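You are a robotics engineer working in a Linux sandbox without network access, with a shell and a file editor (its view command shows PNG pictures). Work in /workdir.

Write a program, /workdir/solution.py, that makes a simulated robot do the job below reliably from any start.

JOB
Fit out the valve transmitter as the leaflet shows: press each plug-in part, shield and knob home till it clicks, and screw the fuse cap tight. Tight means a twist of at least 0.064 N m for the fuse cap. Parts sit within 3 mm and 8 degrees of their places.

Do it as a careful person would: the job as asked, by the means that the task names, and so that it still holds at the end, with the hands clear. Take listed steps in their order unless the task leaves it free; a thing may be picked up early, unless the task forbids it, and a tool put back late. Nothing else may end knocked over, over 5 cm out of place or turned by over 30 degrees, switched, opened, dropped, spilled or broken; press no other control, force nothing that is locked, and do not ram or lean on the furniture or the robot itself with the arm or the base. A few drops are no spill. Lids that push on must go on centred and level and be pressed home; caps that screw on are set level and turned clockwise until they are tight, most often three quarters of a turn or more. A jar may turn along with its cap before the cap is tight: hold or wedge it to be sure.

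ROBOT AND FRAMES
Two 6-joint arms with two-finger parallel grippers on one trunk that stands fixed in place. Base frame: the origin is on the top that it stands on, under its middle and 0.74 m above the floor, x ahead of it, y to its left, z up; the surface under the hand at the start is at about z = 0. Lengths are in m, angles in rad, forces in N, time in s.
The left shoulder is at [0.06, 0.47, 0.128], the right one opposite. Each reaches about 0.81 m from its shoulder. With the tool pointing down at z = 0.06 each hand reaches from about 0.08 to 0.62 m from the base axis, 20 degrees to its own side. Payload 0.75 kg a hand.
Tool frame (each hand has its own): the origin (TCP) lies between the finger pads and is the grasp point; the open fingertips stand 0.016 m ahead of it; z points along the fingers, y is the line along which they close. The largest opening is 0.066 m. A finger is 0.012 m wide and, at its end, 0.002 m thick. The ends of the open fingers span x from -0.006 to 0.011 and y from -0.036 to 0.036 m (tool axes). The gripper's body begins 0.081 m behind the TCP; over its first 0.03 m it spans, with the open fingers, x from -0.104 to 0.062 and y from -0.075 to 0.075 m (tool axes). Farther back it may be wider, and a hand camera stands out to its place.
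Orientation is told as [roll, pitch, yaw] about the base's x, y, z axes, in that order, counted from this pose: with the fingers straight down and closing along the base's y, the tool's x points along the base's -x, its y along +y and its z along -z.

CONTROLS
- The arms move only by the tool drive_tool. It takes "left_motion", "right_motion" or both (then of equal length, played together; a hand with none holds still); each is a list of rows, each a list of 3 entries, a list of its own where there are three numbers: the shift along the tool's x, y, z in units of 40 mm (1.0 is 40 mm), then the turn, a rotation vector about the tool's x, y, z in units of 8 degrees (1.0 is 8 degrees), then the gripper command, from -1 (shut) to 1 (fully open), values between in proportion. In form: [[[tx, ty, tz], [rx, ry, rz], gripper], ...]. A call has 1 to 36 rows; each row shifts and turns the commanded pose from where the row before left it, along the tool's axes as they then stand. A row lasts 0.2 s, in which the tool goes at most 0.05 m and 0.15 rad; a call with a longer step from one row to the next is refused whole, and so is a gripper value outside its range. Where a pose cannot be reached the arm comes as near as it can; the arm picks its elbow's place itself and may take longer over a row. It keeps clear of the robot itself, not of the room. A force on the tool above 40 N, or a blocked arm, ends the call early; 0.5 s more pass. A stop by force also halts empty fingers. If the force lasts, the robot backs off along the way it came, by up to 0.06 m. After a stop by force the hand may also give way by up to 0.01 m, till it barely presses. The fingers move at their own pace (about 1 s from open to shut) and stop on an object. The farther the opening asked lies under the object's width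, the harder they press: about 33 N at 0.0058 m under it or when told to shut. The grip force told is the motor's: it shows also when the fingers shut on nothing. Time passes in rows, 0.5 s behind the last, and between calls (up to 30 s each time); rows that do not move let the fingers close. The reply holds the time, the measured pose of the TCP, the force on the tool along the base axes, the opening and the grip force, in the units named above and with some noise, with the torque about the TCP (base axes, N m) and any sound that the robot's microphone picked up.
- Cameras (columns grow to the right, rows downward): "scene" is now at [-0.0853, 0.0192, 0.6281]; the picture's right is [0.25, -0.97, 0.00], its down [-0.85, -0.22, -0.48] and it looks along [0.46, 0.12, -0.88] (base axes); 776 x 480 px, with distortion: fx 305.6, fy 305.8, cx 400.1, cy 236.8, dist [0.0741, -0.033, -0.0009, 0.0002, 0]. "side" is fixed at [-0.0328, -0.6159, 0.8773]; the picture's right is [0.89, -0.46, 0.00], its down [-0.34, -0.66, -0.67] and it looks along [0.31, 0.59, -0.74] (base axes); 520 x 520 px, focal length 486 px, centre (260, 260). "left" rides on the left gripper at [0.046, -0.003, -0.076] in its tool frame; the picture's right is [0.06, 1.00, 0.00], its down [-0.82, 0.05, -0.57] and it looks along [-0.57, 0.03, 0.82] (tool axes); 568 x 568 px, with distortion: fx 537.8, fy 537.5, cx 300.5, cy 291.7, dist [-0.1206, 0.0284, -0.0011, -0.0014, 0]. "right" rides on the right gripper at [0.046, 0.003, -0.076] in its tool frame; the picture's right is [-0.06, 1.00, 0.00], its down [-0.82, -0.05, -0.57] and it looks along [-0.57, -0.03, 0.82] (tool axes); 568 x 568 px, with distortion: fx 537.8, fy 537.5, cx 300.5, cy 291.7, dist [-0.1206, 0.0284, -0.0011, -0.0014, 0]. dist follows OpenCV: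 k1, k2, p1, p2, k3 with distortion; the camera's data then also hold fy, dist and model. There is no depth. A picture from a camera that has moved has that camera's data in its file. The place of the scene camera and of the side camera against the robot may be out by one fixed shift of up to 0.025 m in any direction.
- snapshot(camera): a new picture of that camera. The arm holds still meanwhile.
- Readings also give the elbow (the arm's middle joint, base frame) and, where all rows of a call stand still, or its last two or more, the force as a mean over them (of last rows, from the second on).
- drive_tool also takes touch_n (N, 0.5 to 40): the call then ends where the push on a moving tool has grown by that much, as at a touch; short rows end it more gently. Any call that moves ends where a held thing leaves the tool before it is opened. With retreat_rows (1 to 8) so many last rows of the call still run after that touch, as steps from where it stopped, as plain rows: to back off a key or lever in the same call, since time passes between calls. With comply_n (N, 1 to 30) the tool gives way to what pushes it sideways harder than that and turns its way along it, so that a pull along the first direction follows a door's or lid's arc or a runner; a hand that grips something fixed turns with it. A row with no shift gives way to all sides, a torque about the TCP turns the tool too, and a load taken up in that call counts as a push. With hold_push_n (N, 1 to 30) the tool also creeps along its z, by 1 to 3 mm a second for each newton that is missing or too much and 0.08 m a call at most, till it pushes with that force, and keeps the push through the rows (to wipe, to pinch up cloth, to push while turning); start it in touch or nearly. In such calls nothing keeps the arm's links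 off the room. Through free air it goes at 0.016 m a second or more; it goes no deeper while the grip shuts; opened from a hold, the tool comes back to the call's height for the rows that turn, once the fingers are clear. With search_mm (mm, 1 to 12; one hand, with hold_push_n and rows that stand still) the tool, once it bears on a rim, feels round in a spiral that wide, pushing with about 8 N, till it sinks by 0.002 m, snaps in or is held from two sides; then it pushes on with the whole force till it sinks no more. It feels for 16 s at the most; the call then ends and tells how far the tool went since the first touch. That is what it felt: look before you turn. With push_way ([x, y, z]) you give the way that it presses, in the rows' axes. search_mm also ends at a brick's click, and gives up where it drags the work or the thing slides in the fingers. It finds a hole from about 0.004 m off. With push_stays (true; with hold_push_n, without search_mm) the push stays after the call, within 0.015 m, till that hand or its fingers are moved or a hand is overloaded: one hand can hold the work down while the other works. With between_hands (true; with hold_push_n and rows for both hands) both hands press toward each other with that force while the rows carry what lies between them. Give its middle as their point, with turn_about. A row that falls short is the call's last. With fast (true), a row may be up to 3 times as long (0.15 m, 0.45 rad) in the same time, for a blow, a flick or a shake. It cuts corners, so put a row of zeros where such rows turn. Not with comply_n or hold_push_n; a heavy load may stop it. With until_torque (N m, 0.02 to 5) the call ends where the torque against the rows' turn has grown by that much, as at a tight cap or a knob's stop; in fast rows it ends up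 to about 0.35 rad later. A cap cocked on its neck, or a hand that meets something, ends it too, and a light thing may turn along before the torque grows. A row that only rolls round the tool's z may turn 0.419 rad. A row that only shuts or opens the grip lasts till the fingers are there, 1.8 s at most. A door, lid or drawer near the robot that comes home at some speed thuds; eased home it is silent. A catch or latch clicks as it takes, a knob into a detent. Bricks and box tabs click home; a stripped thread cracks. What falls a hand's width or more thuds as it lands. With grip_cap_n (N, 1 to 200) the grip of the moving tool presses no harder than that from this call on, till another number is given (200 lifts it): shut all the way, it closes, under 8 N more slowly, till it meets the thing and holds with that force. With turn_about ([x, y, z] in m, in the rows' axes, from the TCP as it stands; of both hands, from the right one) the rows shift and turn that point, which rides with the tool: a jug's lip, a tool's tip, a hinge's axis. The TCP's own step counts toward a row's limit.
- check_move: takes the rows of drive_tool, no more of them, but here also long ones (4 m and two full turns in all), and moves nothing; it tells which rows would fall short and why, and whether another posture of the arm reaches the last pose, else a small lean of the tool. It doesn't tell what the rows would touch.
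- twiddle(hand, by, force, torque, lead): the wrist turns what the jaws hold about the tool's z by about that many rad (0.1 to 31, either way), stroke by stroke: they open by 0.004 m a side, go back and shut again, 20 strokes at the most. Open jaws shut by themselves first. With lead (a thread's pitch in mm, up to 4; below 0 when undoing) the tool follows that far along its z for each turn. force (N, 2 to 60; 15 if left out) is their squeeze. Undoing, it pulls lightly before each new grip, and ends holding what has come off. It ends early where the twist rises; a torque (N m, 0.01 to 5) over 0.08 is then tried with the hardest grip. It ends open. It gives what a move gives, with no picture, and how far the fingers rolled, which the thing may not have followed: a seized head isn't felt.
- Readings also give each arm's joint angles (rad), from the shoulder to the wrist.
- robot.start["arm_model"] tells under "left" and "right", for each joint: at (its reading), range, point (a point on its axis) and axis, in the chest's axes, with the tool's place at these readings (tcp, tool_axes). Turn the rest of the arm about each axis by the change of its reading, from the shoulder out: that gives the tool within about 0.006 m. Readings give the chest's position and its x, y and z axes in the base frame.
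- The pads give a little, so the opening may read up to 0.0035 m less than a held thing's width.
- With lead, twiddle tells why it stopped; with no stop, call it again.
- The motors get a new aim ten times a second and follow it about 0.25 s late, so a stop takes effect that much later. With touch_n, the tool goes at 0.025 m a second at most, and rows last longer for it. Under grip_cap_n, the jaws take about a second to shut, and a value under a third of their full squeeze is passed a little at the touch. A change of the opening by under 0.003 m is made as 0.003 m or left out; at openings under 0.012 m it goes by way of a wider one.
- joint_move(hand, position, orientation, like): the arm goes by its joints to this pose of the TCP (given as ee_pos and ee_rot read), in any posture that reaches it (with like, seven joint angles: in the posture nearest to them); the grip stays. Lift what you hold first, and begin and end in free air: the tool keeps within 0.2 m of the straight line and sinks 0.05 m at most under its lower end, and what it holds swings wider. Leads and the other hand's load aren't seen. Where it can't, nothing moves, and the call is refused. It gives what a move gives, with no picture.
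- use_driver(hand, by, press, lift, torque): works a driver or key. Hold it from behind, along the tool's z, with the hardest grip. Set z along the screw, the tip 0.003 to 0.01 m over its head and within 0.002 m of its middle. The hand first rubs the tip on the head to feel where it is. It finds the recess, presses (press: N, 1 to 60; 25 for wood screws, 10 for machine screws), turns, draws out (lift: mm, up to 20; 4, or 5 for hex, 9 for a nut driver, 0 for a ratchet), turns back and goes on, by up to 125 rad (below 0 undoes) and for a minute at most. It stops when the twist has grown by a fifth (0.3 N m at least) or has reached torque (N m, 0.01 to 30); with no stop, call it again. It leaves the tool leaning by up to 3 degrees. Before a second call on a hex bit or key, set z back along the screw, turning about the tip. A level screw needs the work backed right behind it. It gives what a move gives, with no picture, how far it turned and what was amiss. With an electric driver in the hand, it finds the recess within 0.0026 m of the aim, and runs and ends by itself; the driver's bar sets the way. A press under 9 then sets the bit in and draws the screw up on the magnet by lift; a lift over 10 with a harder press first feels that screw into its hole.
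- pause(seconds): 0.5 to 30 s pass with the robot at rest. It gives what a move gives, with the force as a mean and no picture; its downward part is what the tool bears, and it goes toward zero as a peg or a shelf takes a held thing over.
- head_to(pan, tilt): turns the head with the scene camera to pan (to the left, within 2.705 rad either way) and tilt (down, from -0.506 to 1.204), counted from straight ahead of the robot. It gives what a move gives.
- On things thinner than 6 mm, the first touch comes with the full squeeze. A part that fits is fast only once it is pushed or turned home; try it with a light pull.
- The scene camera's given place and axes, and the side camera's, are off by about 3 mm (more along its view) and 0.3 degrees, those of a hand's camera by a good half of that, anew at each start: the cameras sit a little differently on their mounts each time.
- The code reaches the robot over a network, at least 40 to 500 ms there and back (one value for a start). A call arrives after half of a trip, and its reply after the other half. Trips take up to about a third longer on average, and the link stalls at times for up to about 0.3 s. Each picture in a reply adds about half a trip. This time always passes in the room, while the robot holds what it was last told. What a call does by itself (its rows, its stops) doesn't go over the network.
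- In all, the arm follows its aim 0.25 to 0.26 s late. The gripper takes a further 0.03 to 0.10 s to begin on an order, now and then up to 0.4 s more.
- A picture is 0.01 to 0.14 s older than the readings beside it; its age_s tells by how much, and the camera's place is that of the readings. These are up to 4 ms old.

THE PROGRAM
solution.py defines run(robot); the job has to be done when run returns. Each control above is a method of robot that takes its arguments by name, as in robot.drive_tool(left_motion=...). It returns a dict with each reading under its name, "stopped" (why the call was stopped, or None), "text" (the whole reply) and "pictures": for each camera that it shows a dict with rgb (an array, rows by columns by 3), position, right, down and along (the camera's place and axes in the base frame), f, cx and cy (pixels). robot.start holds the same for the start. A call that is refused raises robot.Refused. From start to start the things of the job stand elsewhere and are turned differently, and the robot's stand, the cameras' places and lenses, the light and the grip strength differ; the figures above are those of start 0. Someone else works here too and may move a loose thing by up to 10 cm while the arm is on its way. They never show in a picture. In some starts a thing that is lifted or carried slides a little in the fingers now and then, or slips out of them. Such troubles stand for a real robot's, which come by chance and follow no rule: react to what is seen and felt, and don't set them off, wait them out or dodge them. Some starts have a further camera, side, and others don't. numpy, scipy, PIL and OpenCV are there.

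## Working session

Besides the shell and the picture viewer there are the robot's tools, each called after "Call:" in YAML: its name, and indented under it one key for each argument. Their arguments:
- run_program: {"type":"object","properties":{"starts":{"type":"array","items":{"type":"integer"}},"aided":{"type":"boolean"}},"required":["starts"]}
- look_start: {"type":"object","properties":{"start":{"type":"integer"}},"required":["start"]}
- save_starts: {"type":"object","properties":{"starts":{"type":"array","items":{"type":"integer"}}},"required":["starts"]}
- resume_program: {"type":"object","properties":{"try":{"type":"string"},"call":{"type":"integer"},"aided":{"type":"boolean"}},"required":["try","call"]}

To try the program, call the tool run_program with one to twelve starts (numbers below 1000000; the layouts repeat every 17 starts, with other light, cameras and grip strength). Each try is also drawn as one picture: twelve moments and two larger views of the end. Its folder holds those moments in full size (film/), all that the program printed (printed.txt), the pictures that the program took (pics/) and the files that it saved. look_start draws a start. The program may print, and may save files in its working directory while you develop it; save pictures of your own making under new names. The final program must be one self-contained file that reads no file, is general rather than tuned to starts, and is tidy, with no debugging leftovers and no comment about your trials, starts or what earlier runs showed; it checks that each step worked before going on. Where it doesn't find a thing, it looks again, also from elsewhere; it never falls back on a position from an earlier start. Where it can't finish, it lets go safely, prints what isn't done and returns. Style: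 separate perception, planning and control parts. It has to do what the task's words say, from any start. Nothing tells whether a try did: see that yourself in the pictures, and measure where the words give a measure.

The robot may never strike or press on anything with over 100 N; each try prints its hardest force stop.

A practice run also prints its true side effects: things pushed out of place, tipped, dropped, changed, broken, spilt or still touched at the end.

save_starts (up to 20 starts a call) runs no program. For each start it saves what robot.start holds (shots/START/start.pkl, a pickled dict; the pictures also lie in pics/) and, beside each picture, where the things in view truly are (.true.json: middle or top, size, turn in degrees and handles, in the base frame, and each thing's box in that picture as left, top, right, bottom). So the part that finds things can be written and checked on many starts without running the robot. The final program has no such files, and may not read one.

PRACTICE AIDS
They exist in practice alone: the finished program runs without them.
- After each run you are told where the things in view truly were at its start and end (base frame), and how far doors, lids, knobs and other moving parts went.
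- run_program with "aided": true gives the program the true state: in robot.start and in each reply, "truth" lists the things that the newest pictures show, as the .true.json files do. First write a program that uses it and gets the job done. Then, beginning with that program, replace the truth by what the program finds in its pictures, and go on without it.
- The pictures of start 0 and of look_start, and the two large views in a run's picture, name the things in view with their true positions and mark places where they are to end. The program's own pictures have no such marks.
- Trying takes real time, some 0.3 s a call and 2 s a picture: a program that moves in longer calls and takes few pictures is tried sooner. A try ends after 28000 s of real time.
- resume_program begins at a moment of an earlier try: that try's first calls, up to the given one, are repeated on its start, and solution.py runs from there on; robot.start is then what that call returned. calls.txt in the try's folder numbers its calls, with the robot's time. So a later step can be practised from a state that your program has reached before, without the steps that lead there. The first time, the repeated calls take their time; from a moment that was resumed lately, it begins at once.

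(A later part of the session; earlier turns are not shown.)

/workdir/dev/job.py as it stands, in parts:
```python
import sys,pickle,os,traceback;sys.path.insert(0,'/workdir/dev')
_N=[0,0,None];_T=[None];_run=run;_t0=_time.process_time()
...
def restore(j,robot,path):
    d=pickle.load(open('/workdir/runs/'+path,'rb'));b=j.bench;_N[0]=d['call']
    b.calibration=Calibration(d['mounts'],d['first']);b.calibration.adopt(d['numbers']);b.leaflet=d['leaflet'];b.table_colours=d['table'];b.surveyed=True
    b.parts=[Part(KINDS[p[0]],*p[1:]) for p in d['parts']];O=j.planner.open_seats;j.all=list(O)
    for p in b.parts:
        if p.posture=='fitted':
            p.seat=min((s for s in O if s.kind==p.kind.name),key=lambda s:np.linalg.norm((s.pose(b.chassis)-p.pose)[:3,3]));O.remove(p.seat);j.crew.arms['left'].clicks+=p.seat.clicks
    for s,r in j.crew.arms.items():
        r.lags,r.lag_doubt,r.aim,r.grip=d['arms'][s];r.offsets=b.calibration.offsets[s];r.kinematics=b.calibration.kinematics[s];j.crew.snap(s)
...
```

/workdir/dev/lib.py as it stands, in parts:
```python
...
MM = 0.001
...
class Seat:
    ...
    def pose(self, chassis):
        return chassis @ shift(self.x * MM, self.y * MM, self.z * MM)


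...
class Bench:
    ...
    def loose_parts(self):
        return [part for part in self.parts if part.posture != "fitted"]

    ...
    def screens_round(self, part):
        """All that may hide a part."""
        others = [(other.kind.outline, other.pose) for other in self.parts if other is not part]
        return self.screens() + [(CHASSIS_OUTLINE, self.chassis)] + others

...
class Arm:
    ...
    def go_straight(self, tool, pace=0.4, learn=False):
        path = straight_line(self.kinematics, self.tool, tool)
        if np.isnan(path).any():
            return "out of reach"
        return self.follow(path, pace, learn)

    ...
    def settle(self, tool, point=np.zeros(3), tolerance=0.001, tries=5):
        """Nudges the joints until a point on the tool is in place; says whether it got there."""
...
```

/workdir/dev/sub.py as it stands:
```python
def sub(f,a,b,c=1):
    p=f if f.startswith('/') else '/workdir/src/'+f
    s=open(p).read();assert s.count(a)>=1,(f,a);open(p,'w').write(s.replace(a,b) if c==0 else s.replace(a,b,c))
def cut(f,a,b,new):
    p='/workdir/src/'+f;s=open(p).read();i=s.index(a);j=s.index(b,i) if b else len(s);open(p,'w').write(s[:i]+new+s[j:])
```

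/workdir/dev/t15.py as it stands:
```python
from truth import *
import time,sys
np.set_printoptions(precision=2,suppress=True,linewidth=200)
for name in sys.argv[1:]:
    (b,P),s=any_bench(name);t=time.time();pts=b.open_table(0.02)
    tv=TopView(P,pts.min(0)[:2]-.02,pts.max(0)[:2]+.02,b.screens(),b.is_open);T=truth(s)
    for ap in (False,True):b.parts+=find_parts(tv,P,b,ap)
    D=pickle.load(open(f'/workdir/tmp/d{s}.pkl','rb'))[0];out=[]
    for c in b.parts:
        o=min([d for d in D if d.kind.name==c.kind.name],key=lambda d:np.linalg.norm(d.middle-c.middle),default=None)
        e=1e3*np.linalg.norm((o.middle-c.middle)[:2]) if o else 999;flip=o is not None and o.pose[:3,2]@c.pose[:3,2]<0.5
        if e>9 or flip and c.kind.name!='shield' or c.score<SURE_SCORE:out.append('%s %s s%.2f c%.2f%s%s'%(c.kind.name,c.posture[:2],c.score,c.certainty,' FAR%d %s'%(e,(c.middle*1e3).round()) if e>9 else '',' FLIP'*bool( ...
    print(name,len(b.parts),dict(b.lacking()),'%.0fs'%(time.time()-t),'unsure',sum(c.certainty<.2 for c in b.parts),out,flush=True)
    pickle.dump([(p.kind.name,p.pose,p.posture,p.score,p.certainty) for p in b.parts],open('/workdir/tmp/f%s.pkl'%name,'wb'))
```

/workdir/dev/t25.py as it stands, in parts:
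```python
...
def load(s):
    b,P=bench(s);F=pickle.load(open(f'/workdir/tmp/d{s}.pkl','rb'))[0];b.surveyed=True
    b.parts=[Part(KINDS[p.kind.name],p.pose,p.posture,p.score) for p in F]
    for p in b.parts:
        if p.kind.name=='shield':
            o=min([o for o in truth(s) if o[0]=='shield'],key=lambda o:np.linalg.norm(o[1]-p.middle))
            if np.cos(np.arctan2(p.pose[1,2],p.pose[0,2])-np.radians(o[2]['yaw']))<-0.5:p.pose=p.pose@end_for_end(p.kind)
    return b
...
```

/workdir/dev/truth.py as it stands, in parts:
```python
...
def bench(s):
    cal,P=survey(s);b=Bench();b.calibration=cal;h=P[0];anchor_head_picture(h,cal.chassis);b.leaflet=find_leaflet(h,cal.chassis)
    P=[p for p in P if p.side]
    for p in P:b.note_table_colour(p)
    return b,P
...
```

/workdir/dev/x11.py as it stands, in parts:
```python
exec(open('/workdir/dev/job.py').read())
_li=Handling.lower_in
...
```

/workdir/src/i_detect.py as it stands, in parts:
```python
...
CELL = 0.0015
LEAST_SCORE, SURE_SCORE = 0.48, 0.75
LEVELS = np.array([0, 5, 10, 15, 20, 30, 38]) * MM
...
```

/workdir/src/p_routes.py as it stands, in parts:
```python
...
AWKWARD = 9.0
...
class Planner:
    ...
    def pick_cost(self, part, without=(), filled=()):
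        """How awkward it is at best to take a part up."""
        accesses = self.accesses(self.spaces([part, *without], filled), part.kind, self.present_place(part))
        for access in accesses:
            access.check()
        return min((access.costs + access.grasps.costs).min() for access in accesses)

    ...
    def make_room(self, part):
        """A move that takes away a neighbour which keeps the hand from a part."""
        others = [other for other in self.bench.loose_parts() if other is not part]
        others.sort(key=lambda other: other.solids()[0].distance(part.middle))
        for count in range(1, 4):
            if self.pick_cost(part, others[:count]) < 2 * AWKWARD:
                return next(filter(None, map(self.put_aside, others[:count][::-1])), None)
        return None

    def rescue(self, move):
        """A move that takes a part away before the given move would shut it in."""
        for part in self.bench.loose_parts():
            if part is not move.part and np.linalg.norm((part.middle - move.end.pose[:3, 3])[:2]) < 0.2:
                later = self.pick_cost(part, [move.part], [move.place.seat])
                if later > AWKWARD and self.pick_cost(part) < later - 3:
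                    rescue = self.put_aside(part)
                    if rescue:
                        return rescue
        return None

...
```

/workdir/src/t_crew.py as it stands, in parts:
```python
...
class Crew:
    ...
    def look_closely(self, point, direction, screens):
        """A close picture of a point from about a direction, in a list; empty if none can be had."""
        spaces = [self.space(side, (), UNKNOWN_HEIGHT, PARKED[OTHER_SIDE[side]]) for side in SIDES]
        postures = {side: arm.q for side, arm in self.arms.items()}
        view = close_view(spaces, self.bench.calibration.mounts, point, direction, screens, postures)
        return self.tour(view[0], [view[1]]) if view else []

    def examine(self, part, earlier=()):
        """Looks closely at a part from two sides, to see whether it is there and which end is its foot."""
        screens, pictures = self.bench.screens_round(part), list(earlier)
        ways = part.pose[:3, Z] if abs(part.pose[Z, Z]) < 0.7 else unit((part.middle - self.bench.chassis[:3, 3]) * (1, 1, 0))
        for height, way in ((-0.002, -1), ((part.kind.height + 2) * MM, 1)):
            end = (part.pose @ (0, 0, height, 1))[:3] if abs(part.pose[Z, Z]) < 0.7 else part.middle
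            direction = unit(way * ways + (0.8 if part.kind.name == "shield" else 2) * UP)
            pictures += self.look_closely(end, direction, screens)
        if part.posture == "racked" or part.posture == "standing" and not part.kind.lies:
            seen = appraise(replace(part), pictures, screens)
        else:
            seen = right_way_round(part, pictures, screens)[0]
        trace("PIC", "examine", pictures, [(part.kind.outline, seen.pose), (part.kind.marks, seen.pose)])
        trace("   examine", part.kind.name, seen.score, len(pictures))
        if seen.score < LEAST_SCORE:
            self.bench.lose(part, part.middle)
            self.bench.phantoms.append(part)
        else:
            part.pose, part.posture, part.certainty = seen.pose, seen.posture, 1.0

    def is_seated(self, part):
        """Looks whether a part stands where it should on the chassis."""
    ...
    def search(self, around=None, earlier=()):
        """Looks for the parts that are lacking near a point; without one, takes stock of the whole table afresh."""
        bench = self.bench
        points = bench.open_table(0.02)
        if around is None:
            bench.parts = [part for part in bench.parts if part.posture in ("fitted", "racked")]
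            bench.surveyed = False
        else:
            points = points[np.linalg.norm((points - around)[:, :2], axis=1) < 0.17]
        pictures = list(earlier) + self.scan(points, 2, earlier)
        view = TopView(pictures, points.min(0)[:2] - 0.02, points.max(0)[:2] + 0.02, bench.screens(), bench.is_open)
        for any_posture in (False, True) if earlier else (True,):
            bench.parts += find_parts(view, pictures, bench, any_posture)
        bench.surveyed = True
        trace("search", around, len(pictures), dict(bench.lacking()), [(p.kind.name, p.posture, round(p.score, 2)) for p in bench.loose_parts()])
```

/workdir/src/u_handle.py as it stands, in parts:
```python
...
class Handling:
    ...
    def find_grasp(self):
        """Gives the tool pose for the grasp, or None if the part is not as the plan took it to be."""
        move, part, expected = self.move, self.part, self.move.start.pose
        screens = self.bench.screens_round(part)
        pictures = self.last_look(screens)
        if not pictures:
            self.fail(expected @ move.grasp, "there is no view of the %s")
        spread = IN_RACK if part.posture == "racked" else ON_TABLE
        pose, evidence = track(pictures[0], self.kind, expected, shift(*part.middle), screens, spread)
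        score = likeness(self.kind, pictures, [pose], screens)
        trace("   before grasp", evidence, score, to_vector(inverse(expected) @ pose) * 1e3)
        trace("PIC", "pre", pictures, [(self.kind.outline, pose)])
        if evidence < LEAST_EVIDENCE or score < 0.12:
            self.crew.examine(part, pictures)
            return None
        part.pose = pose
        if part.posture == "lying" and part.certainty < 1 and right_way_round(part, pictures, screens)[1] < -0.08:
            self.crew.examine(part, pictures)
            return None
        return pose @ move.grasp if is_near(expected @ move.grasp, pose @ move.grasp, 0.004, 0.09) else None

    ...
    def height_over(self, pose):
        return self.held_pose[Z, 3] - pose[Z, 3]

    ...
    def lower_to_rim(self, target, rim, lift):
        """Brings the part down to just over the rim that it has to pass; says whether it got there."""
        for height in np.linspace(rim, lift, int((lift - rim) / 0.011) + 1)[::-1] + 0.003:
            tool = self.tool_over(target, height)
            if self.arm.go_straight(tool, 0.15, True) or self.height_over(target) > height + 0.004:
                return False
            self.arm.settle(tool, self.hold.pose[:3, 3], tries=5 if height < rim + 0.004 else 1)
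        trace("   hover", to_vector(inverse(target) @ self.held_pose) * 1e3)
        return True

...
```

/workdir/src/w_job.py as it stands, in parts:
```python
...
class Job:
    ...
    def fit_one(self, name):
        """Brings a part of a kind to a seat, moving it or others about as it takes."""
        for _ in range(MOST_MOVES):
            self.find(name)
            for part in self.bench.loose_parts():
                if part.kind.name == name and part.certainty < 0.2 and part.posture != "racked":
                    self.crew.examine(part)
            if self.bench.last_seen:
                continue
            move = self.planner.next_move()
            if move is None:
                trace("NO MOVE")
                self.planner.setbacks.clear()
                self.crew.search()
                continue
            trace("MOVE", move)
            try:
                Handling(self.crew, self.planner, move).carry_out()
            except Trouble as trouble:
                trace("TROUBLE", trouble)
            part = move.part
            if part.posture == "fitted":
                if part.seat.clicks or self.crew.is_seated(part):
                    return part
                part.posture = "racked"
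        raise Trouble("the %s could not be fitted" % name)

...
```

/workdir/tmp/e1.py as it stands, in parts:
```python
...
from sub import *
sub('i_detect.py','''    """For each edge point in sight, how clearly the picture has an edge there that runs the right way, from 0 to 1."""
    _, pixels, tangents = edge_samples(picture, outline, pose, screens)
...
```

```bash
cd /workdir; cat > tmp/e2.py <<'EOF'
import sys;sys.path.insert(0,'/workdir/dev')
from sub import *
sub('i_detect.py','LEAST_SCORE, SURE_SCORE = 0.48, 0.75','LEAST_SCORE, SURE_SCORE = 0.45, 0.72')
sub('u_handle.py','score < 0.12','score < LEAST_SCORE / 2')
cut('p_routes.py','        for count in range(1, 4):\n','    def rescue','''        count = next((count for count in range(4) if self.pick_cost(part, others[:count]) < 2 * AWKWARD), 0)
        return next(filter(None, map(self.put_aside, others[:count][::-1])), None)

''')
sub('t_crew.py','''        bench.surveyed = True
''','''        bench.surveyed = True
        for part in bench.loose_parts():
            if part.score < SURE_SCORE:
                self.examine(part)
''')
sub('t_crew.py','''part.pose, part.posture, part.certainty = seen.pose, seen.posture, 1.0''','''part.pose, part.posture, part.score, part.certainty = seen.pose, seen.posture, 1.0, 1.0''')
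sub('/workdir/dev/job.py',"for p in d['parts']];","for p in d['parts']]\n    for p in b.parts:\n        p.score=1\n        if p.kind.name=='fuse' and p.posture!='fitted':p.certainty=0\n    ")
EOF
python tmp/e2.py; python dev/build.py dev/job.py; cat dev/resume.txt
```

```text
024_start7/state12.pkl
```

Call:
resume_program:
  try: "runs/024_start7"
  call: 553

```text
start 7: the program ran to its end; ended at 2223 s after 535 calls; force stops 0; side effects: none; picture: runs/028_start7/film.png
truly, at the start (base frame, m): anode cooler middle [0.193, 0.178, 0.009], turned -111.0 degrees; anode cooler middle [0.593, 0.36, 0.009], turned -121.0 degrees; cartridge fuse middle [0.262, -0.468, 0.019], turned 165.0 degrees; output valve middle [0.488, 0.125, 0.018], turned -31.0 degrees; output valve middle [0.179, 0.001, 0.018], turned 17.0 degrees; tank coil middle [0.131, 0.261, 0.015], turned -173.0 degrees; antenna relay middle [0.516, 0.403, 0.014], turned 135.0 degrees; small valve middle [0.494, -0.251, 0.01], turned -154.0 degrees; valve shield middle [0.425, -0.234, 0.016], turned -110.0 degrees; small valve middle [0.53, -0.342, 0.01], turned 113.0 degrees; valve shield middle [0.147, -0.296, 0.016], turned 89.0 degrees; small valve middle [0.345, -0.432, 0.01], turned 2.0 degrees; valve shield middle [0.492, -0.108, 0.016], turned 57.0 degrees; red crystal middle [0.384, -0.357, 0.005], turned -50.0 degrees; yellow crystal middle [0.143, -0.193, 0.005], turned -105.0 degrees; blue crystal middle [0.465, -0.451, 0.005], turned 93.0 degrees
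truly, at the end (base frame, m): anode cooler middle [0.404, -0.058, 0.153], turned -47.0 degrees; anode cooler middle [0.404, 0.008, 0.153], turned -137.0 degrees; cartridge fuse middle [0.336, 0.114, 0.069], turned -14.0 degrees; output valve middle [0.404, 0.008, 0.102], turned 57.0 degrees; output valve middle [0.404, -0.058, 0.102], turned -124.0 degrees; tank coil middle [0.404, -0.124, 0.084], turned 89.0 degrees; antenna relay middle [0.336, 0.062, 0.072], turned -179.0 degrees; small valve middle [0.342, -0.108, 0.077], turned -84.0 degrees; valve shield middle [0.342, 0.008, 0.08], turned -164.0 degrees; small valve middle [0.342, -0.05, 0.077], turned -137.0 degrees; valve shield middle [0.342, -0.05, 0.08], turned -115.0 degrees; small valve middle [0.342, 0.008, 0.077], turned -138.0 degrees; valve shield middle [0.342, -0.108, 0.08], turned -105.0 degrees; red crystal middle [0.384, -0.357, 0.005], turned -50.0 degrees; yellow crystal middle [0.143, -0.193, 0.005], turned -105.0 degrees; blue crystal middle [0.465, -0.451, 0.005], turned 93.0 degrees
Stopped: the fuse cap could not be fitted.
Not done: fuse cap, red crystal, yellow crystal, blue crystal, knob, knob
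```

```bash
cd /workdir; grep -v "settle\|travel\|in hand\|slide\|sink" runs/028_start7/out.txt | cut -c1-200 | head -70
```

```text
STEP 12 fuse #555 clicks 0
   examine fuse 0.252 2
search [0.5 0.1 0. ] 4 {'fuse': 1} [('fuse cap', 'standing', 1), ('knob', 'standing', 1), ('knob', 'standing', 1), ('red crystal', 'lying', 1), ('yellow crystal', 'lying', 1), ('blue crystal', 'lying'
   way round red crystal -0.135 0.941 0.98
   way round yellow crystal 0.032 0.976 0.978
   way round blue crystal 0.252 1.022 1.022
search None 34 {} [('fuse cap', 'standing', 1.08), ('knob', 'standing', 1.06), ('knob', 'standing', 1.02), ('red crystal', 'lying', 0.98), ('yellow crystal', 'lying', 0.98), ('blue crystal', 'lying', 
MOVE #641 t=1334.3 fuse standing [ 258.8 -466.7   19.2] right tau -30 [ 1.  0. 45.] -> fitted [333.5 115.6  50. ] cost 12.873 26.0 26.0 cpu 22
   track [40.  39.5 40.6 40.5] [array([ 0.4, -0.2,  0. ]), array([ 0.3, -0.1,  4. ]), array([  0.4,  -0.2, -11.9]), array([ 0.3, -0.1, 31.8])]
   before grasp 0.4 0.802 [ 0.1  0.4 -0.1  0.8 -2.   0. ]
   shut 8.7 10.0 [0.3 0.1 0.3] [0.3 0.3 0.3]
   chassis [-0.1 -0.2] 0.893 26
   OUTCOME blocked [333.5 115.6  50. ]
   chassis [ 0.1 -0. ] 0.89 24
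   hover [ 0.3  1.  25.3  0.1 -3.1  2.2]
   OUTCOME home [333.5 115.6  50. ]
   seated fuse 0.235 [-0.1 -0.   0.3  0.4 -2.8 -0. ]
   seated fuse 0.429 [-0.   0.3  0.  -4.2 -1.2  0. ]
   seated fuse 0.19 [-0.  -0.1  0.4 -3.4  4.4  0. ]
MOVE #676 t=1428.2 fuse racked [333.5 115.6  69. ] right tau -30 [ 1.  0. 45.] -> racked [ 280.  -350.4    6.5] cost 27.533 26.0 26.0 cpu 31
   track [53.6 53.  51.5 53.8] [array([-1.1,  0.6, -0. ]), array([ -1.2,   0.8, -11.9]), array([-1.2,  0.8, 31.8]), array([-1.2,  0.7, 15.9])]
   before grasp 0.536 0.539 [  0.8   1.9   0.1  37.4 -25.7  -0.1]
   shut 8.7 10.0 [-2.9  0.7 -1.7] [-0.2 -0.6 -1.6]
   chassis [ 0. -0.] 0.0 0
   hover [-0.6 -0.6 16.2 -4.7 -0.3  1.3]
   OUTCOME home [ 280.  -350.4    6.5]
MOVE #701 t=1485.6 fuse racked [ 280.  -350.4   25.5] right tau -30 [ 1.  0. 45.] -> fitted [333.5 115.6  50. ] cost 13.057 26.0 26.0 cpu 33
   track [49.9 51.4 50.6 49.6] [array([-0.3, -0.4, -0. ]), array([-0.5, -0.4, 31.8]), array([-0.4, -0.4, 11.9]), array([-0.1, -0.5, 19.9])]
   before grasp 0.499 0.454 [ -0.3  -0.1  -0.1 -26.7   4.5  -0.1]
   shut 8.7 10.0 [ 0.9 -0.   0.2] [ 0.9 -0.4  0.2]
   chassis [-0.1  0.1] 0.889 24
   hover [ 0.7  0.3 24.9 -1.6 -3.2  0.2]
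   OUTCOME home [333.5 115.6  50. ]
   seated fuse 0.317 [-0.  -0.2  0.3  5.3  3.6  0. ]
   seated fuse 0.466 [-0.  -0.1  0.2  2.5  4.5 -0. ]
STEP 13 fuse cap #732 clicks 0
MOVE #732 t=1548.8 fuse cap standing [449.2 347.2  15.8] left tau -15 [-5.   0.  25.2] -> fitted [333.5 115.6  69.8] cost 9.949 41.5 41.5 cpu 39
   track [49.7 51.6 50.9 52.4] [array([-0.1, -0.1, -0. ]), array([-0.1, -0.1,  8. ]), array([-0.1, -0.1, 19.9]), array([ -0.1,  -0. , -11.9])]
   before grasp 0.497 0.484 [-0.2  0.   0.5 -1.8  0.8  0. ]
   shut 23.4 25.5 [-1.  -0.5  0.1] [-0.7 -0.7  0.5]
   chassis [-0.1 -0. ] 0.763 131
   hover [-0.4 -0.9  7.2  0.3  2.1 -0.4]
   OUTCOME home [333.5 115.6  69.8]
   seated fuse cap 0.0 [0. 0. 0. 0. 0. 0.]
   seated fuse cap 0.0 [0. 0. 0. 0. 0. 0.]
   seated fuse cap 0.0 [0. 0. 0. 0. 0. 0.]
MOVE #756 t=1594.6 fuse cap racked [333.5 115.6  85.3] left tau -15 [-5.   0.  25.2] -> standing [495.8 451.4   0. ] cost 20.257 41.5 41.5 cpu 50
   track [60.3 58.1 61.4 59.2] [array([-0.4,  0.5, -0. ]), array([-0.4,  0.4, 31.8]), array([-0.4,  0.4, 19.9]), array([ -0.5,   0.5, -23.9])]
   before grasp 0.603 0.339 [-0.7  0.1  0.4  4.5  4.6 -0. ]
   shut 23.6 25.5 [-0.2 -0.3  0.3] [ 0.  -0.6  0.4]
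MOVE #777 t=1638.6 fuse cap standing [492.8 450.3  15.5] left tau -15 [-5.   0.  25.2] -> fitted [333.5 115.6  69.8] cost 9.889 41.5 41.5 cpu 56
   track [62.  64.4 63.6 63.6] [array([ 0.1, -0.1, -0. ]), array([  0.1,  -0.1, -15.9]), array([ 0.1, -0.1, 15.9]), array([ 0.1, -0.1, 27.9])]
   before grasp 0.62 0.874 [ 0.1 -0.   0.2 -0.3  2.1 -0. ]
   shut 23.4 25.5 [-0.7 -0.7  1.6] [-0.8 -0.7  1.6]
   chassis [-0.2  0.3] 0.74 134
   hover [0.7 0.5 5.3 5.1 3.2 2.3]
   OUTCOME home [333.5 115.6  69.8]
   seated fuse cap 0.0 [0. 0. 0. 0. 0. 0.]
   seated fuse cap 0.0 [0. 0. 0. 0. 0. 0.]
   seated fuse cap 0.0 [0. 0. 0. 0. 0. 0.]
MOVE #798 t=1676.9 fuse cap racked [333.5 115.6  85.3] left tau -15 [-5.   0.  25.2] -> standing [495.8 451.4   0. ] cost 20.257 41.5 41.5 cpu 66
   track [58.2 58.4 60.4 58.3] [array([-0.2,  0.5,  0. ]), array([-0.2,  0.5,  0. ]), array([-0.2,  0.5, 15.9]), array([ -0.2,   0.5, -23.9])]
   before grasp 0.582 0.441 [-0.5  0.2  0.3 -1.1  4.6  0. ]
   shut 23.4 25.5 [-0.  -0.7  0.7] [ 0.4 -0.6  0.9]
MOVE #819 t=1718.0 fuse cap standing [494.6 450.2  15.5] left tau -15 [-5.   0.  25.2] -> fitted [333.5 115.6  69.8] cost 9.888 41.5 41.5 cpu 70
   track [63.9 64.8 63.8 66.1] [array([-0.1, -0.6, -0. ]), array([ -0.1,  -0.6, -15.9]), array([-0.1, -0.6,  0. ]), array([-0.1, -0.6, 11.9])]
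   before grasp 0.639 0.905 [ 0.3 -0.5  0.3 -0.1  2.7 -0. ]
   shut 23.2 25.5 [-0.6 -0.4  0.5] [-1.  -0.3  0.6]
   chassis [-0.1 -0.1] 0.748 135
   hover [ 0.4  0.5  5.7  3.7  6.6 -0. ]
```

```bash
cd /workdir; ls runs/028_start7 | grep -i "seated\|pre" | head -12; cat dev/v.py; grep -n "sink\|settle\|OUTCOME" runs/028_start7/out.txt | sed -n 1,40p | cut -c1-150
```

```text
o0643_pre.jpg
o0672_seated.jpg
o0674_seated.jpg
o0676_seated.jpg
o0678_pre.jpg
o0704_pre.jpg
o0730_seated.jpg
o0732_seated.jpg
o0734_pre.jpg
o0759_pre.jpg
o0780_pre.jpg
o0801_pre.jpg
import sys,glob,cv2
from mont import *
# v.py RUN COLS SCALE pattern|number ...
r=sys.argv[1];d=sorted(glob.glob('/workdir/runs/%s*'%r.replace('/','_start')))[0]
F=[f for p in sys.argv[4:] for f in sorted(glob.glob(d+'/o%04d_*.jpg'%int(p)) if p.isdigit() else glob.glob(d+'/'+p+'.png')+glob.glob(d+'/'+p+'.jpg'))]
mont([cv2.imread(f)[...,::-1] for f in F],int(sys.argv[2]),scale=float(sys.argv[3]),labels=[f.split('/')[-1][:-4] for f in F])
54:   settle [ 1.9 -0.9  1.5 -4.2 -1.6  8.2] [-1.3 -0.5 -4.5 -7.4  2.8 -6.6]
55:   settle [ 1.5 -0.4  1.   1.9  1.3  7.7] [ -3.5  -0.8  -4.3  -1.7   0.8 -12. ]
56:   settle [ 1.   0.6  1.   2.7 -2.6  0.7] [-0.2 -1.8 -4.   1.3  1.5 -2.5]
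57:   settle [0.3 0.1 0.3 0.7 2.9 3.2] [-0.6  0.5 -1.8  0.7  1.7 -5.5]
67:   OUTCOME blocked [333.5 115.6  50. ]
72:   settle [-1.8 -0.8 -3.9 -3.3  2.7  1.2] [ 1.7 -1.7 14.7  1.4 -8.8 -0.9]
73:   settle [-0.8  0.6 -0.6  3.1 -0.7  2.2] [ 1.2 -2.   6.7  2.1 -7.5 -2.5]
75:   sink 0 [ 0.8  0.2 17.7 -1.6 -3.1 -1.2] [ 0.2  0.8 -1.9]
76:   sink 0 [ 0.5  0.2  8.5  0.9 -4.1 -2.1] [ 3.8  6.9 -1. ]
77:   sink 0 [ 0.1  0.4  1.  -1.5 -6.3  5. ] [-1.1 -2.3 -2.6]
78:   OUTCOME home [333.5 115.6  50. ]
92:   settle [-0.9  0.1 -1.3 -0.6  1.9  3.2] [ 0.5  0.2  3.4  3.3 -1.7 -3.7]
93:   settle [-2.  -0.6 -1.5 -1.4  3.   0.5] [ 2.1 -3.8 11.3  2.  -5.   0.5]
94:   settle [-1.6  0.6  1.1  0.4 -1.9  1.9] [ 3.3 -2.5  1.  -2.6  0.   2.1]
95:   settle [-2.9  0.7 -1.7  0.1  4.4  3.6] [ 3.5 -0.2  6.   5.  -3.7 -1.7]
105:   settle [ 0.8 -1.8  1.5 -1.8 -2.5  1.4] [-5.2 -3.9 -3.2 -5.5  6.  -0.7]
106:   settle [-0.5 -1.1 -0.2 -0.4  5.2  2.9] [-3.3  3.2 -2.  -3.2  5.9 -2.1]
107:   settle [ 0.8 -0.2  1.7  2.6 -3.9  1.3] [-2.3 -4.1 -2.4  0.2  4.2 -2.5]
109:   sink 0 [ 0.7  0.8  9.9  1.2 -5.2  4.6] [-1.  -0.1 -2.7]
110:   sink 0 [-0.3  0.1  1.7  7.4 -2.1 -3.2] [ 2.6  0.  -2.9]
111:   sink 0 [ 0.8  0.6  0.6  1.3 -4.1  2. ] [2.4 0.4 1.7]
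112:   OUTCOME home [ 280.  -350.4    6.5]
118:   settle [ 1.4 -0.4  2.1  2.3 -3.5  1. ] [-3.1 -2.4 -6.1 -0.4  6.3 -1.5]
119:   settle [ 0.  -1.3  0.4 -3.2  3.7 -3.2] [-3.4 -0.5 -1.8 -4.1  4.6  4.8]
120:   settle [ 0.9 -0.   0.2 -0.2  2.1  1.7] [-0.2  3.8 -5.  -1.6  3.6  0.6]
130:   settle [-2.   0.8  1.2  7.6  4.2  3.2] [ 0.5 -5.4  8.1 10.3 -7.  -5.6]
131:   settle [-1.1  0.7 -1.5 -0.1  2.7  1.1] [ 1.2  2.6 -0.1  2.5 -1.1 -0.3]
132:   settle [-0.8  1.4 -0.9  4.7  1.4 -1. ] [ 1.4  1.   2.5  2.8 -7.3  1.3]
133:   settle [-0.1  0.8 -1.   2.7 -2.4  0.2] [ 1.2  0.2  4.1 -0.8 -7.8 -0.1]
135:   sink 0 [ 0.4  0.4 15.9  6.  -3.1 -3.2] [-3.1 -5.9 -3.4]
136:   sink 0 [ 0.3  0.7  5.6 -3.2 -3.2  1.3] [-3.  -6.3 -4.3]
137:   sink 0 [ 0.4  0.4  0.  -1.5 -4.2  0.2] [ 0.  -0.6 -1.7]
138:   OUTCOME home [333.5 115.6  50. ]
149:   settle [ 0.1 -0.8  0.8  2.3  2.7  6.3] [-2.7  2.4 -6.9 -0.  10.1 -6.6]
150:   settle [-1.  -0.5  0.1  1.5  2.4  0.4] [-2.5 -0.6  0.2 -0.2  3.8 -1.8]
160:   settle [ 1.  -1.6  1.4  1.8  2.6  1.8] [ -0.1   6.1 -14.   -0.9  10.9  -1.2]
161:   settle [ 0.6 -1.2  1.4  0.1 -1.6  2. ] [-1.5  2.  -7.5  2.5  4.9 -4.4]
162:   settle [ 0.8 -1.1  1.1  3.9  1.9  0.1] [ -0.4   5.2 -12.2   0.7  11.3  -0.3]
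163:   settle [ 0.6 -1.3  1.2  0.8 -2.2  0. ] [-2.   2.3 -7.5  3.2  4.6 -3.2]
164:   settle [-0.9 -0.4  1.1  1.7  1.3 -0.4] [-2.2 -0.9 -3.2  0.3  6.2 -1.7]
```

```bash
cd /workdir/dev; python v.py 028/7 3 0.55 672 674 676 730 732 759; sed -n 58,72p ../runs/028_start7/out.txt | cut -c1-200
```

```text
   shut 8.7 10.0 [0.3 0.1 0.3] [0.3 0.3 0.3]
   in hand 0.323 [-0.  -0.2  0.9 -3.   9.5 -0. ]
   in hand 0.324 [-0.2 -0.3  0.8 -3.2 11.1 -0. ]
   slide 0.0 [0. 0.] 0.372 0.372 0.372 down [0.5 0.9]
   in hand 0.48 [ 0.  -0.1 -0.  -3.6  3.3  0. ]
travel right 4 None [ 5.8 -9.9 19.9  1.4 -9.5  1.9]
   slide 0.0 [ 0.5 -1. ] 0.363 0.334 0.376 down [0.5 0.9]
   in hand 0.538 [ 0.1  0.1 -0.2  0.6  3.1  0. ]
   chassis [-0.1 -0.2] 0.893 26
   OUTCOME blocked [333.5 115.6  50. ]
travel right 2 None [ 2.  -0.4  8.   1.5 -8.  -3.4]
   slide 0.0 [0. 0.] 0.5 0.5 0.511 down [0.5 0.9]
   in hand 0.498 [ 0.1  0.  -0.1  0.3  2.5  0. ]
   chassis [ 0.1 -0. ] 0.89 24
   settle [-1.8 -0.8 -3.9 -3.3  2.7  1.2] [ 1.7 -1.7 14.7  1.4 -8.8 -0.9]
```

View /workdir/tmp/a.png

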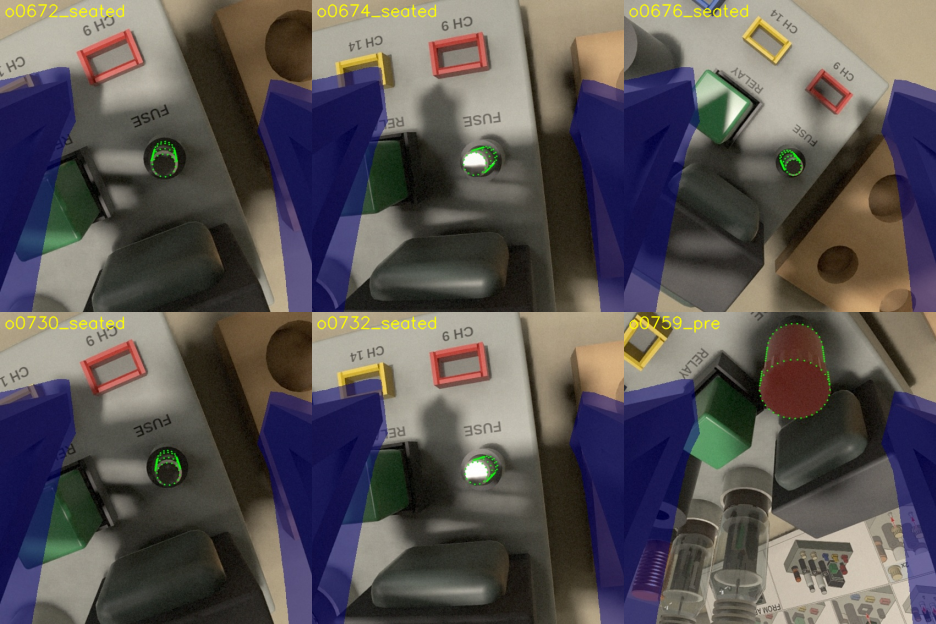

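```bash
cd /workdir; cat > tmp/e3.py <<'EOF'
import sys;sys.path.insert(0,'/workdir/dev')
from sub import *
sub('w_job.py','''                if part.seat.clicks or self.crew.is_seated(part):
''','''                # The other parts are heard or felt to go home.
                if name != "cooler" or self.crew.is_seated(part):
''')
sub('t_crew.py','''        screens = self.bench.screens_round(part)
        for bearing in (np.pi, 2.0, -2.0):
            pictures = self.look_closely(part.middle, unit''','''        screens, top = self.bench.screens_round(part), (part.pose @ (0, 0, part.kind.height * MM, 1))[:3]
        for bearing in (np.pi, 2.0, -2.0):
            pictures = self.look_closely(top, unit''')
sub('u_handle.py','''            if self.arm.go_straight(tool, 0.15, True) or self.height_over(target) > height + 0.004:
                return False
            self.arm.settle(tool, self.hold.pose[:3, 3], tries=5 if height < rim + 0.004 else 1)
''','''            if self.arm.go_straight(tool, 0.15, True) or self.height_over(target) > height + 0.007:
                return False
            self.arm.settle(tool, self.hold.pose[:3, 3], tries=5 if height < rim + 0.004 else 1)
            if self.height_over(target) > height + 0.004:
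                return False
''')
EOF
python tmp/e3.py; python dev/build.py dev/job.py; ls runs/028_start7/*.pkl; echo "028_start7/state13.pkl" > dev/resume.txt; python -c "
import pickle;print(pickle.load(open('runs/028_start7/state13.pkl','rb'))['call'])"; sed -n '728,736p' runs/028_start7/calls.txt | cut -c1-100; grep -c . runs/028_start7/calls.txt
```

```text
runs/028_start7/pics.pkl
runs/028_start7/state12.pkl
runs/028_start7/state13.pkl
732
728 1541.9 s drive_tool
729 1546.2 s drive_tool
730 1546.3 s snapshot
731 1548.8 s drive_tool
732 1548.9 s snapshot
733 1556.4 s drive_tool
734 1556.5 s snapshot
735 1558.1 s drive_tool
736 1559.8 s drive_tool
1088
```

```bash
cd /workdir; echo "024_start7/state12.pkl" > dev/resume.txt
```

```text
(no output)
```

Call:
resume_program:
  try: "runs/024_start7"
  call: 553

```text
start 7: the program ran to its end; ended at 4672 s after 1458 calls; force stops 0; side effects: none; picture: runs/029_start7/film.png
truly, at the start (base frame, m): anode cooler middle [0.193, 0.178, 0.009], turned -111.0 degrees; anode cooler middle [0.593, 0.36, 0.009], turned -121.0 degrees; cartridge fuse middle [0.262, -0.468, 0.019], turned 165.0 degrees; output valve middle [0.488, 0.125, 0.018], turned -31.0 degrees; output valve middle [0.179, 0.001, 0.018], turned 17.0 degrees; tank coil middle [0.131, 0.261, 0.015], turned -173.0 degrees; antenna relay middle [0.516, 0.403, 0.014], turned 135.0 degrees; small valve middle [0.494, -0.251, 0.01], turned -154.0 degrees; valve shield middle [0.425, -0.234, 0.016], turned -110.0 degrees; small valve middle [0.53, -0.342, 0.01], turned 113.0 degrees; valve shield middle [0.147, -0.296, 0.016], turned 89.0 degrees; small valve middle [0.345, -0.432, 0.01], turned 2.0 degrees; valve shield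 middle [0.492, -0.108, 0.016], turned 57.0 degrees; red crystal middle [0.384, -0.357, 0.005], turned -50.0 degrees; yellow crystal middle [0.143, -0.193, 0.005], turned -105.0 degrees; blue crystal middle [0.465, -0.451, 0.005], turned 93.0 degrees
truly, at the end (base frame, m): anode cooler middle [0.404, -0.058, 0.153], turned -47.0 degrees; anode cooler middle [0.404, 0.008, 0.153], turned -137.0 degrees; cartridge fuse middle [0.336, 0.114, 0.069], turned -9.0 degrees; output valve middle [0.404, 0.008, 0.102], turned 57.0 degrees; output valve middle [0.404, -0.058, 0.102], turned -124.0 degrees; tank coil middle [0.404, -0.124, 0.084], turned 89.0 degrees; antenna relay middle [0.336, 0.062, 0.072], turned -179.0 degrees; small valve middle [0.342, -0.108, 0.077], turned -84.0 degrees; valve shield middle [0.342, 0.008, 0.08], turned -164.0 degrees; small valve middle [0.342, -0.05, 0.077], turned -137.0 degrees; valve shield middle [0.342, -0.05, 0.08], turned -115.0 degrees; small valve middle [0.342, 0.008, 0.077], turned -138.0 degrees; valve shield middle [0.342, -0.108, 0.08], turned -105.0 degrees; red crystal middle [0.328, 0.15, 0.005], turned -88.0 degrees; yellow crystal middle [0.143, -0.193, 0.005], turned -105.0 degrees; blue crystal middle [0.465, -0.451, 0.005], turned 93.0 degrees
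Stopped: the red crystal could not be fitted.
Not done: red crystal, yellow crystal, blue crystal, knob, knob
```

```bash
cd /workdir; grep -v "settle\|travel\|in hand\|slide\|sink\|track" runs/029_start7/out.txt | cut -c1-250 | sed -n '7,75p'
```

```text
search None 34 {} [('fuse cap', 'standing', 1.07), ('knob', 'standing', 1.05), ('knob', 'standing', 1.0), ('red crystal', 'lying', 0.95), ('yellow crystal', 'lying', 0.93), ('blue crystal', 'lying', 1.02), ('fuse', 'standing', 0.92)]
MOVE #641 t=1336.4 fuse standing [ 258.7 -467.    19.4] right tau -30 [ 1.  0. 45.] -> fitted [333.5 115.6  50. ] cost 12.871 26.0 26.0 cpu 27
   before grasp 0.442 0.867 [-0.7  0.6 -0.1  0.7 -1.5  0. ]
   shut 8.7 10.0 [ 1.  -0.5  1.5] [ 0.9 -0.6  1.3]
   chassis [ 0.4 -0.4] 0.893 20
   hover [-0.3  1.1 24.5  2.8  1.3  4.8]
   OUTCOME home [333.5 115.6  50. ]
STEP 13 fuse cap #669 clicks 0
MOVE #669 t=1417.2 fuse cap standing [449.2 346.9  15.7] left tau -15 [-5.   0.  25.2] -> fitted [333.5 115.6  69.8] cost 9.952 41.5 41.5 cpu 33
   before grasp 0.494 0.486 [ 0.3  0.1  0.4 -1.3  1.7  0. ]
   shut 23.4 25.5 [-1.1 -0.2  0.1] [-1.1 -0.2  0.3]
   chassis [-0.1 -0. ] 0.756 130
   hover [ 0.9 -0.3  6.4 -2.9  0.8  7.3]
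   OUTCOME home [333.5 115.6  69.8]
cap stroke left -2.85 2.85
   twists [ 0.  5.  1.  4.  4.  0. -3.  4.  2.  4.  3.  4.  5.  6.  3.  1.  4.  0.  3.  3.  3.  6.  4.  2.  4. -1.  5.  1. -1.  3.  4.  2.  4.  3.  6.  9.  1.  2.]
   twists [ 0.  0.  6.  3.  5.  2.  5.  0.  0.  1.  6.  4.  1.  5. -2.  3.  4.  4.  1. -1.  4.  4.  6. -6.  5.  6.  1.  3.  6.  2.  5.  0.  2.  2.  4.  4.  1.  1.]
   twists [ 0. -2.  4.  4.  4.  2.  2.  3.  1.  2. 10. 19.]
   twists [ 0. 10. 28.]
STEP 14 red crystal #819 clicks 0
MOVE #819 t=1666.4 red crystal lying [ 379.7 -356.6    5.3] right tau 65 [17.   0.   0.5] -> lying [ 104.8 -114.2    4.5] cost 38.459 27.0 35.0 cpu 50
   before grasp 0.63 0.676 [-0.2 -0.1  0.   1.4 -0.2  0. ]
   way round red crystal 0.149 0.672 0.678
   shut 17.9 19.0 [ 0.4 -1.1  0.7] [ 0.8 -0.2  1.2]
MOVE #842 t=1731.5 red crystal lying [ 115.4 -109.4    4.5] left tau 35 [16.  0. 28.] -> fitted [283.5 109.6  54. ] cost 19.154 35.0 35.0 cpu 54
   before grasp 0.563 0.313 [-0.4 -0.2 -0.1  8.9  0.   0.9]
   way round red crystal 0.558 0.376 0.374
   shut 17.7 19.0 [-1.5 -0.2  1.8] [-1.5 -0.4  2.1]
   chassis [ 0.  -0.1] 0.718 80
   hover [-0.3  0.2  8.6 -2.8 -2.8 -5.5]
   STOPPED stopped in row 3 (left hand): the held thing left the tool; the commanded pose is now the measured one
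   OUTCOME silent [283.5 109.6  54. ]
   press 0 [-1.   1.6 -0.8 -1.4  2.7  7.7] [ 1.2 -1.7  2.7]
   press 0 [-1.2  1.8 -3.3  0.5  2.7  7.4] [ 0.5 -0.3  3.3]
   press 0 [-1.2  2.5 -5.6  0.5  4.8  8.1] [ 0.5 -2.1  3.6]
   press 0 [-0.5  1.6 -7.5 -1.6  3.   7.7] [-0.1 -1.5  3.4]
   press 0 [ -0.7   1.5 -10.5   0.4   5.1   7.4] [-0.2 -0.4  3.1]
MOVE #894 t=1832.3 red crystal racked [283.5 109.6  66. ] right tau -25 [-0. -1. 33.] -> racked [ 280.1 -260.4   10.5] cost 25.949 25.0 25.0 cpu 67
   before grasp 0.39 0.126 [-0.5  0.2 -0.  25.4 32.3  0.7]
   examine red crystal 0.134 3
   way round red crystal 0.508 0.463 0.46
   way round red crystal 0.139 0.434 0.522
   examine red crystal 0.434 2
search [0.3 0.1 0.1] 4 {'red crystal': 1} [('knob', 'standing', 1.05), ('knob', 'standing', 1.0), ('yellow crystal', 'lying', 0.93), ('blue crystal', 'lying', 1.02)]
   way round red crystal 0.072 0.665 0.755
   way round red crystal 0.408 0.781 0.769
   examine red crystal 0.781 2
search [0.3 0.2 0. ] 5 {} [('knob', 'standing', 1.05), ('knob', 'standing', 1.0), ('yellow crystal', 'lying', 0.93), ('blue crystal', 'lying', 1.02), ('red crystal', 'lying', 1.0)]
NO MOVE
   way round red crystal 0.16 0.64 0.64
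   way round yellow crystal -0.236 0.83 0.83
   way round blue crystal 0.25 1.019 1.019
   way round red crystal 0.431 0.62 0.612
   examine red crystal 0.62 2
search None 34 {} [('knob', 'standing', 1.07), ('knob', 'standing', 0.99), ('red crystal', 'lying', 1.0), ('yellow crystal', 'lying', 0.83), ('blue crystal', 'lying', 1.02)]
NO MOVE
   way round red crystal 0.164 0.685 0.685
   way round yellow crystal 0.197 0.766 0.766
   way round blue crystal 0.252 1.002 1.002
   way round red crystal 0.427 0.708 0.707
   examine red crystal 0.708 2
search None 34 {} [('knob', 'standing', 1.09), ('knob', 'standing', 0.86), ('red crystal', 'lying', 1.0), ('yellow crystal', 'lying', 0.77), ('blue crystal', 'lying', 1.0)]
NO MOVE
   way round red crystal 0.044 0.799 0.809
   way round yellow crystal -0.209 0.778 0.778
   way round blue crystal -0.246 1.013 1.013
search None 34 {} [('knob', 'standing', 1.06), ('knob', 'standing', 0.81), ('red crystal', 'lying', 0.8), ('yellow crystal', 'lying', 0.78), ('blue crystal', 'lying', 1.01)]
   way round red crystal 0.442 0.744 0.737
   examine red crystal 0.744 2
```

```bash
cd /workdir; awk '/MOVE #819/,/MOVE #894/' runs/029_start7/out.txt | grep -v "track" | cut -c1-170; ls runs/029_start7 | grep "^o08[2-9]"
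```

```text
MOVE #819 t=1666.4 red crystal lying [ 379.7 -356.6    5.3] right tau 65 [17.   0.   0.5] -> lying [ 104.8 -114.2    4.5] cost 38.459 27.0 35.0 cpu 50
travel left 2 None [-13.2   2.8   7.8  -3.  -10.7   3. ]
travel right 2 None [-2.1  2.4 -8.9 -4.5  7.2  1.2]
   before grasp 0.63 0.676 [-0.2 -0.1  0.   1.4 -0.2  0. ]
   way round red crystal 0.149 0.672 0.678
travel right 3 None [ -3.9  -4.8  -7.5 -12.   11.4   8.2]
   settle [ 1.5  0.1  2.8 -1.1  0.6  0.6] [ -0.6  -2.7  -9.5 -10.9  12.1  10.6]
   settle [ 0.6 -0.4  1.9 -1.1  0.6 -1.5] [-1.  -3.4 -4.6 -9.   7.8  9.6]
   settle [ 0.4 -1.1  0.7 -3.1  5.8 -3.2] [ -2.4  -0.6  -5.3 -19.1   9.9  20. ]
   shut 17.9 19.0 [ 0.4 -1.1  0.7] [ 0.8 -0.2  1.2]
   in hand 0.456 [ 0.2 -0.2  0.5  3.9 -4.8  2.1]
   in hand 0.457 [ 0.8 -0.2 -0.4  4.  -5.6  2. ]
   slide 0.0 [0. 0.] 0.447 0.447 0.447 down [0.4 0.9]
   in hand 0.662 [ -0.2  -0.1  -0.2   4.4 -11.5   2. ]
travel right 3 None [ 0.7 -0.9  3.   2.2  0.5 -3.4]
   slide 0.0 [0. 0.] 0.407 0.407 0.408 down [0.4 0.9]
   in hand 0.575 [ -0.2   0.   -0.3   2.8 -12.4   1.6]
MOVE #842 t=1731.5 red crystal lying [ 115.4 -109.4    4.5] left tau 35 [16.  0. 28.] -> fitted [283.5 109.6  54. ] cost 19.154 35.0 35.0 cpu 54
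travel right 2 None [ 1.5 -0.7  1.   0.4 -0.5 -0.3]
   before grasp 0.563 0.313 [-0.4 -0.2 -0.1  8.9  0.   0.9]
   way round red crystal 0.558 0.376 0.374
travel right 2 None [ -5.7  11.7 -20.4   0.7   1.5  -8.3]
travel left 3 None [ -2.    6.7 -13.5   6.2  13.1  -8.6]
   settle [ -1.    1.1  -1.7   8.3   4.1 -13.3] [ -0.4   9.  -11.6   6.6  16.2  -4.4]
   settle [ -1.2   0.8   1.2   0.8   2.8 -15.6] [ -0.5   4.  -11.1   4.5  17.1  -0.3]
   settle [ -1.5   1.2   1.3   1.5   3.2 -11.4] [-0.7  0.  -3.8  2.5 12.5 -0.2]
   settle [-0.8  0.7  0.8  4.4  0.  -5.9] [-0.9 -0.1 -3.9  5.4  7.3 -5.3]
   settle [-1.   1.4 -1.8 12.   5.4 -9.5] [-0.3  7.4 -8.9  7.5 14.4 -9.5]
   settle [ -1.8   0.3   1.8   3.    1.1 -13.6] [ -2.5   2.  -11.1   7.6  14.4  -6.3]
   settle [ -1.5  -0.2   1.8   0.4  -0.  -11.5] [ -2.3   1.9 -10.8   6.1  11.5  -4.4]
   shut 17.7 19.0 [-1.5 -0.2  1.8] [-1.5 -0.4  2.1]
   in hand 0.389 [ 0.8  0.  -0.2  0.1 -8.3 -0.1]
   in hand 0.384 [  1.1   0.1  -0.2   0.  -10.8  -0.6]
   slide 0.0 [0. 0.] 0.492 0.492 0.492 down [0.8 0.6]
   in hand 0.556 [ 0.1  0.   0.   0.4 -4.7  0.7]
travel left 4 None [-0.7 -3.3  8.2  1.6 -7.6  6.1]
   slide 0.0 [0.  0.5] 0.309 0.278 0.309 down [-0.6  0.8]
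   in hand 0.489 [ 0.1  0.  -0.1  0.3  2.   0. ]
   chassis [ 0.  -0.1] 0.718 80
   settle [  1.4   0.3  -3.3   5.    2.1 -15.7] [  5.6   2.7   8.    4.  -16.5  12. ]
   settle [ -0.6  -2.2   0.3  -7.    4.3 -10.2] [  1.   -2.8   0.6  -3.8 -11.1   8.4]
   settle [ 0.3 -0.2 -1.4  2.8  2.8 -5.5] [ 2.2  2.3  0.8 -1.5 -4.9  7. ]
   hover [-0.3  0.2  8.6 -2.8 -2.8 -5.5]
   sink 0 [ -1.2   2.4   5.6   4.6   7.5 -11. ] [-0.6 -3.8  5.2]
   sink 0 [ -1.4   2.3   5.4   6.3   7.4 -10.3] [-1.3 -2.2  6.4]
   sink 3 [ -1.6   2.3   5.3   6.4   9.3 -12.4] [-1.2 -0.6 13.9]
   sink 6 [ -1.5   2.3   5.3   6.5  11.3 -13.5] [ 0.8 -2.4 11.1]
   sink 9 [ -1.4   2.2   5.2   8.2  11.1 -13.7] [ 1.5 -5.3 13.9]
   sink 12 [ -1.1   2.1   4.6   6.3   9.2 -15.5] [ 1.  -6.7 15.4]
   sink 15 [ -0.6   1.9   3.3   8.1   9.  -13.9] [ 0.6 -7.9 20.2]
   sink 15 [ -0.4   1.8   2.9   9.9   8.9 -13.1] [ 0.2 -6.7 20.9]
   sink 18 [ -0.2   1.5   2.6  10.7   8.8 -13.8] [-1.4 -4.8 19.9]
   STOPPED stopped in row 3 (left hand): the held thing left the tool; the commanded pose is now the measured one
   sink 21 [  7.   -2.9 -12.1 -19.2 -25.  -11.5] [ 1.3 -5.  -0.4]
   OUTCOME silent [283.5 109.6  54. ]
travel left 2 None [ 1.6 -6.1  7.4 -2.3  2.2  0.2]
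   settle [-0.8  2.9 -1.2  4.1  2.4  0.8] [ 2.  -4.6 11.1  0.2 -1.8  1.2]
   settle [-1.6  2.6 -0.3  2.4  6.5  1. ] [ 2.4 -5.5  9.6 -4.4  1.5  2.8]
   settle [-0.6  1.4  0.7 -0.9  2.6  1.1] [ 1.8 -4.9  5.1 -2.8  0.5  1.6]
   settle [-0.5  1.   0.8 -2.8  2.7  1.1] [ 2.2 -5.2  4.8 -4.  -0.6  2.4]
   press 0 [-1.   1.6 -0.8 -1.4  2.7  7.7] [ 1.2 -1.7  2.7]
   press 0 [-1.2  1.8 -3.3  0.5  2.7  7.4] [ 0.5 -0.3  3.3]
   press 0 [-1.2  2.5 -5.6  0.5  4.8  8.1] [ 0.5 -2.1  3.6]
   press 0 [-0.5  1.6 -7.5 -1.6  3.   7.7] [-0.1 -1.5  3.4]
   press 0 [ -0.7   1.5 -10.5   0.4   5.1   7.4] [-0.2 -0.4  3.1]
MOVE #894 t=1832.3 red crystal racked [283.5 109.6  66. ] right tau -25 [-0. -1. 33.] -> racked [ 280.1 -260.4   10.5] cost 25.949 25.0 25.0 cpu 67
o0823_pre.jpg
o0832_ref.jpg
o0834_held.jpg
o0836_held.jpg
o0845_pre.jpg
o0859_ref.jpg
o0861_held.jpg
o0863_held.jpg
o0897_examine.jpg
o0897_pre.jpg
o0899_examine.jpg
```

```bash
cd /workdir/dev; python v.py 029/7 3 0.6 845 859 861 863 897 899
```

```text
(no output)
```

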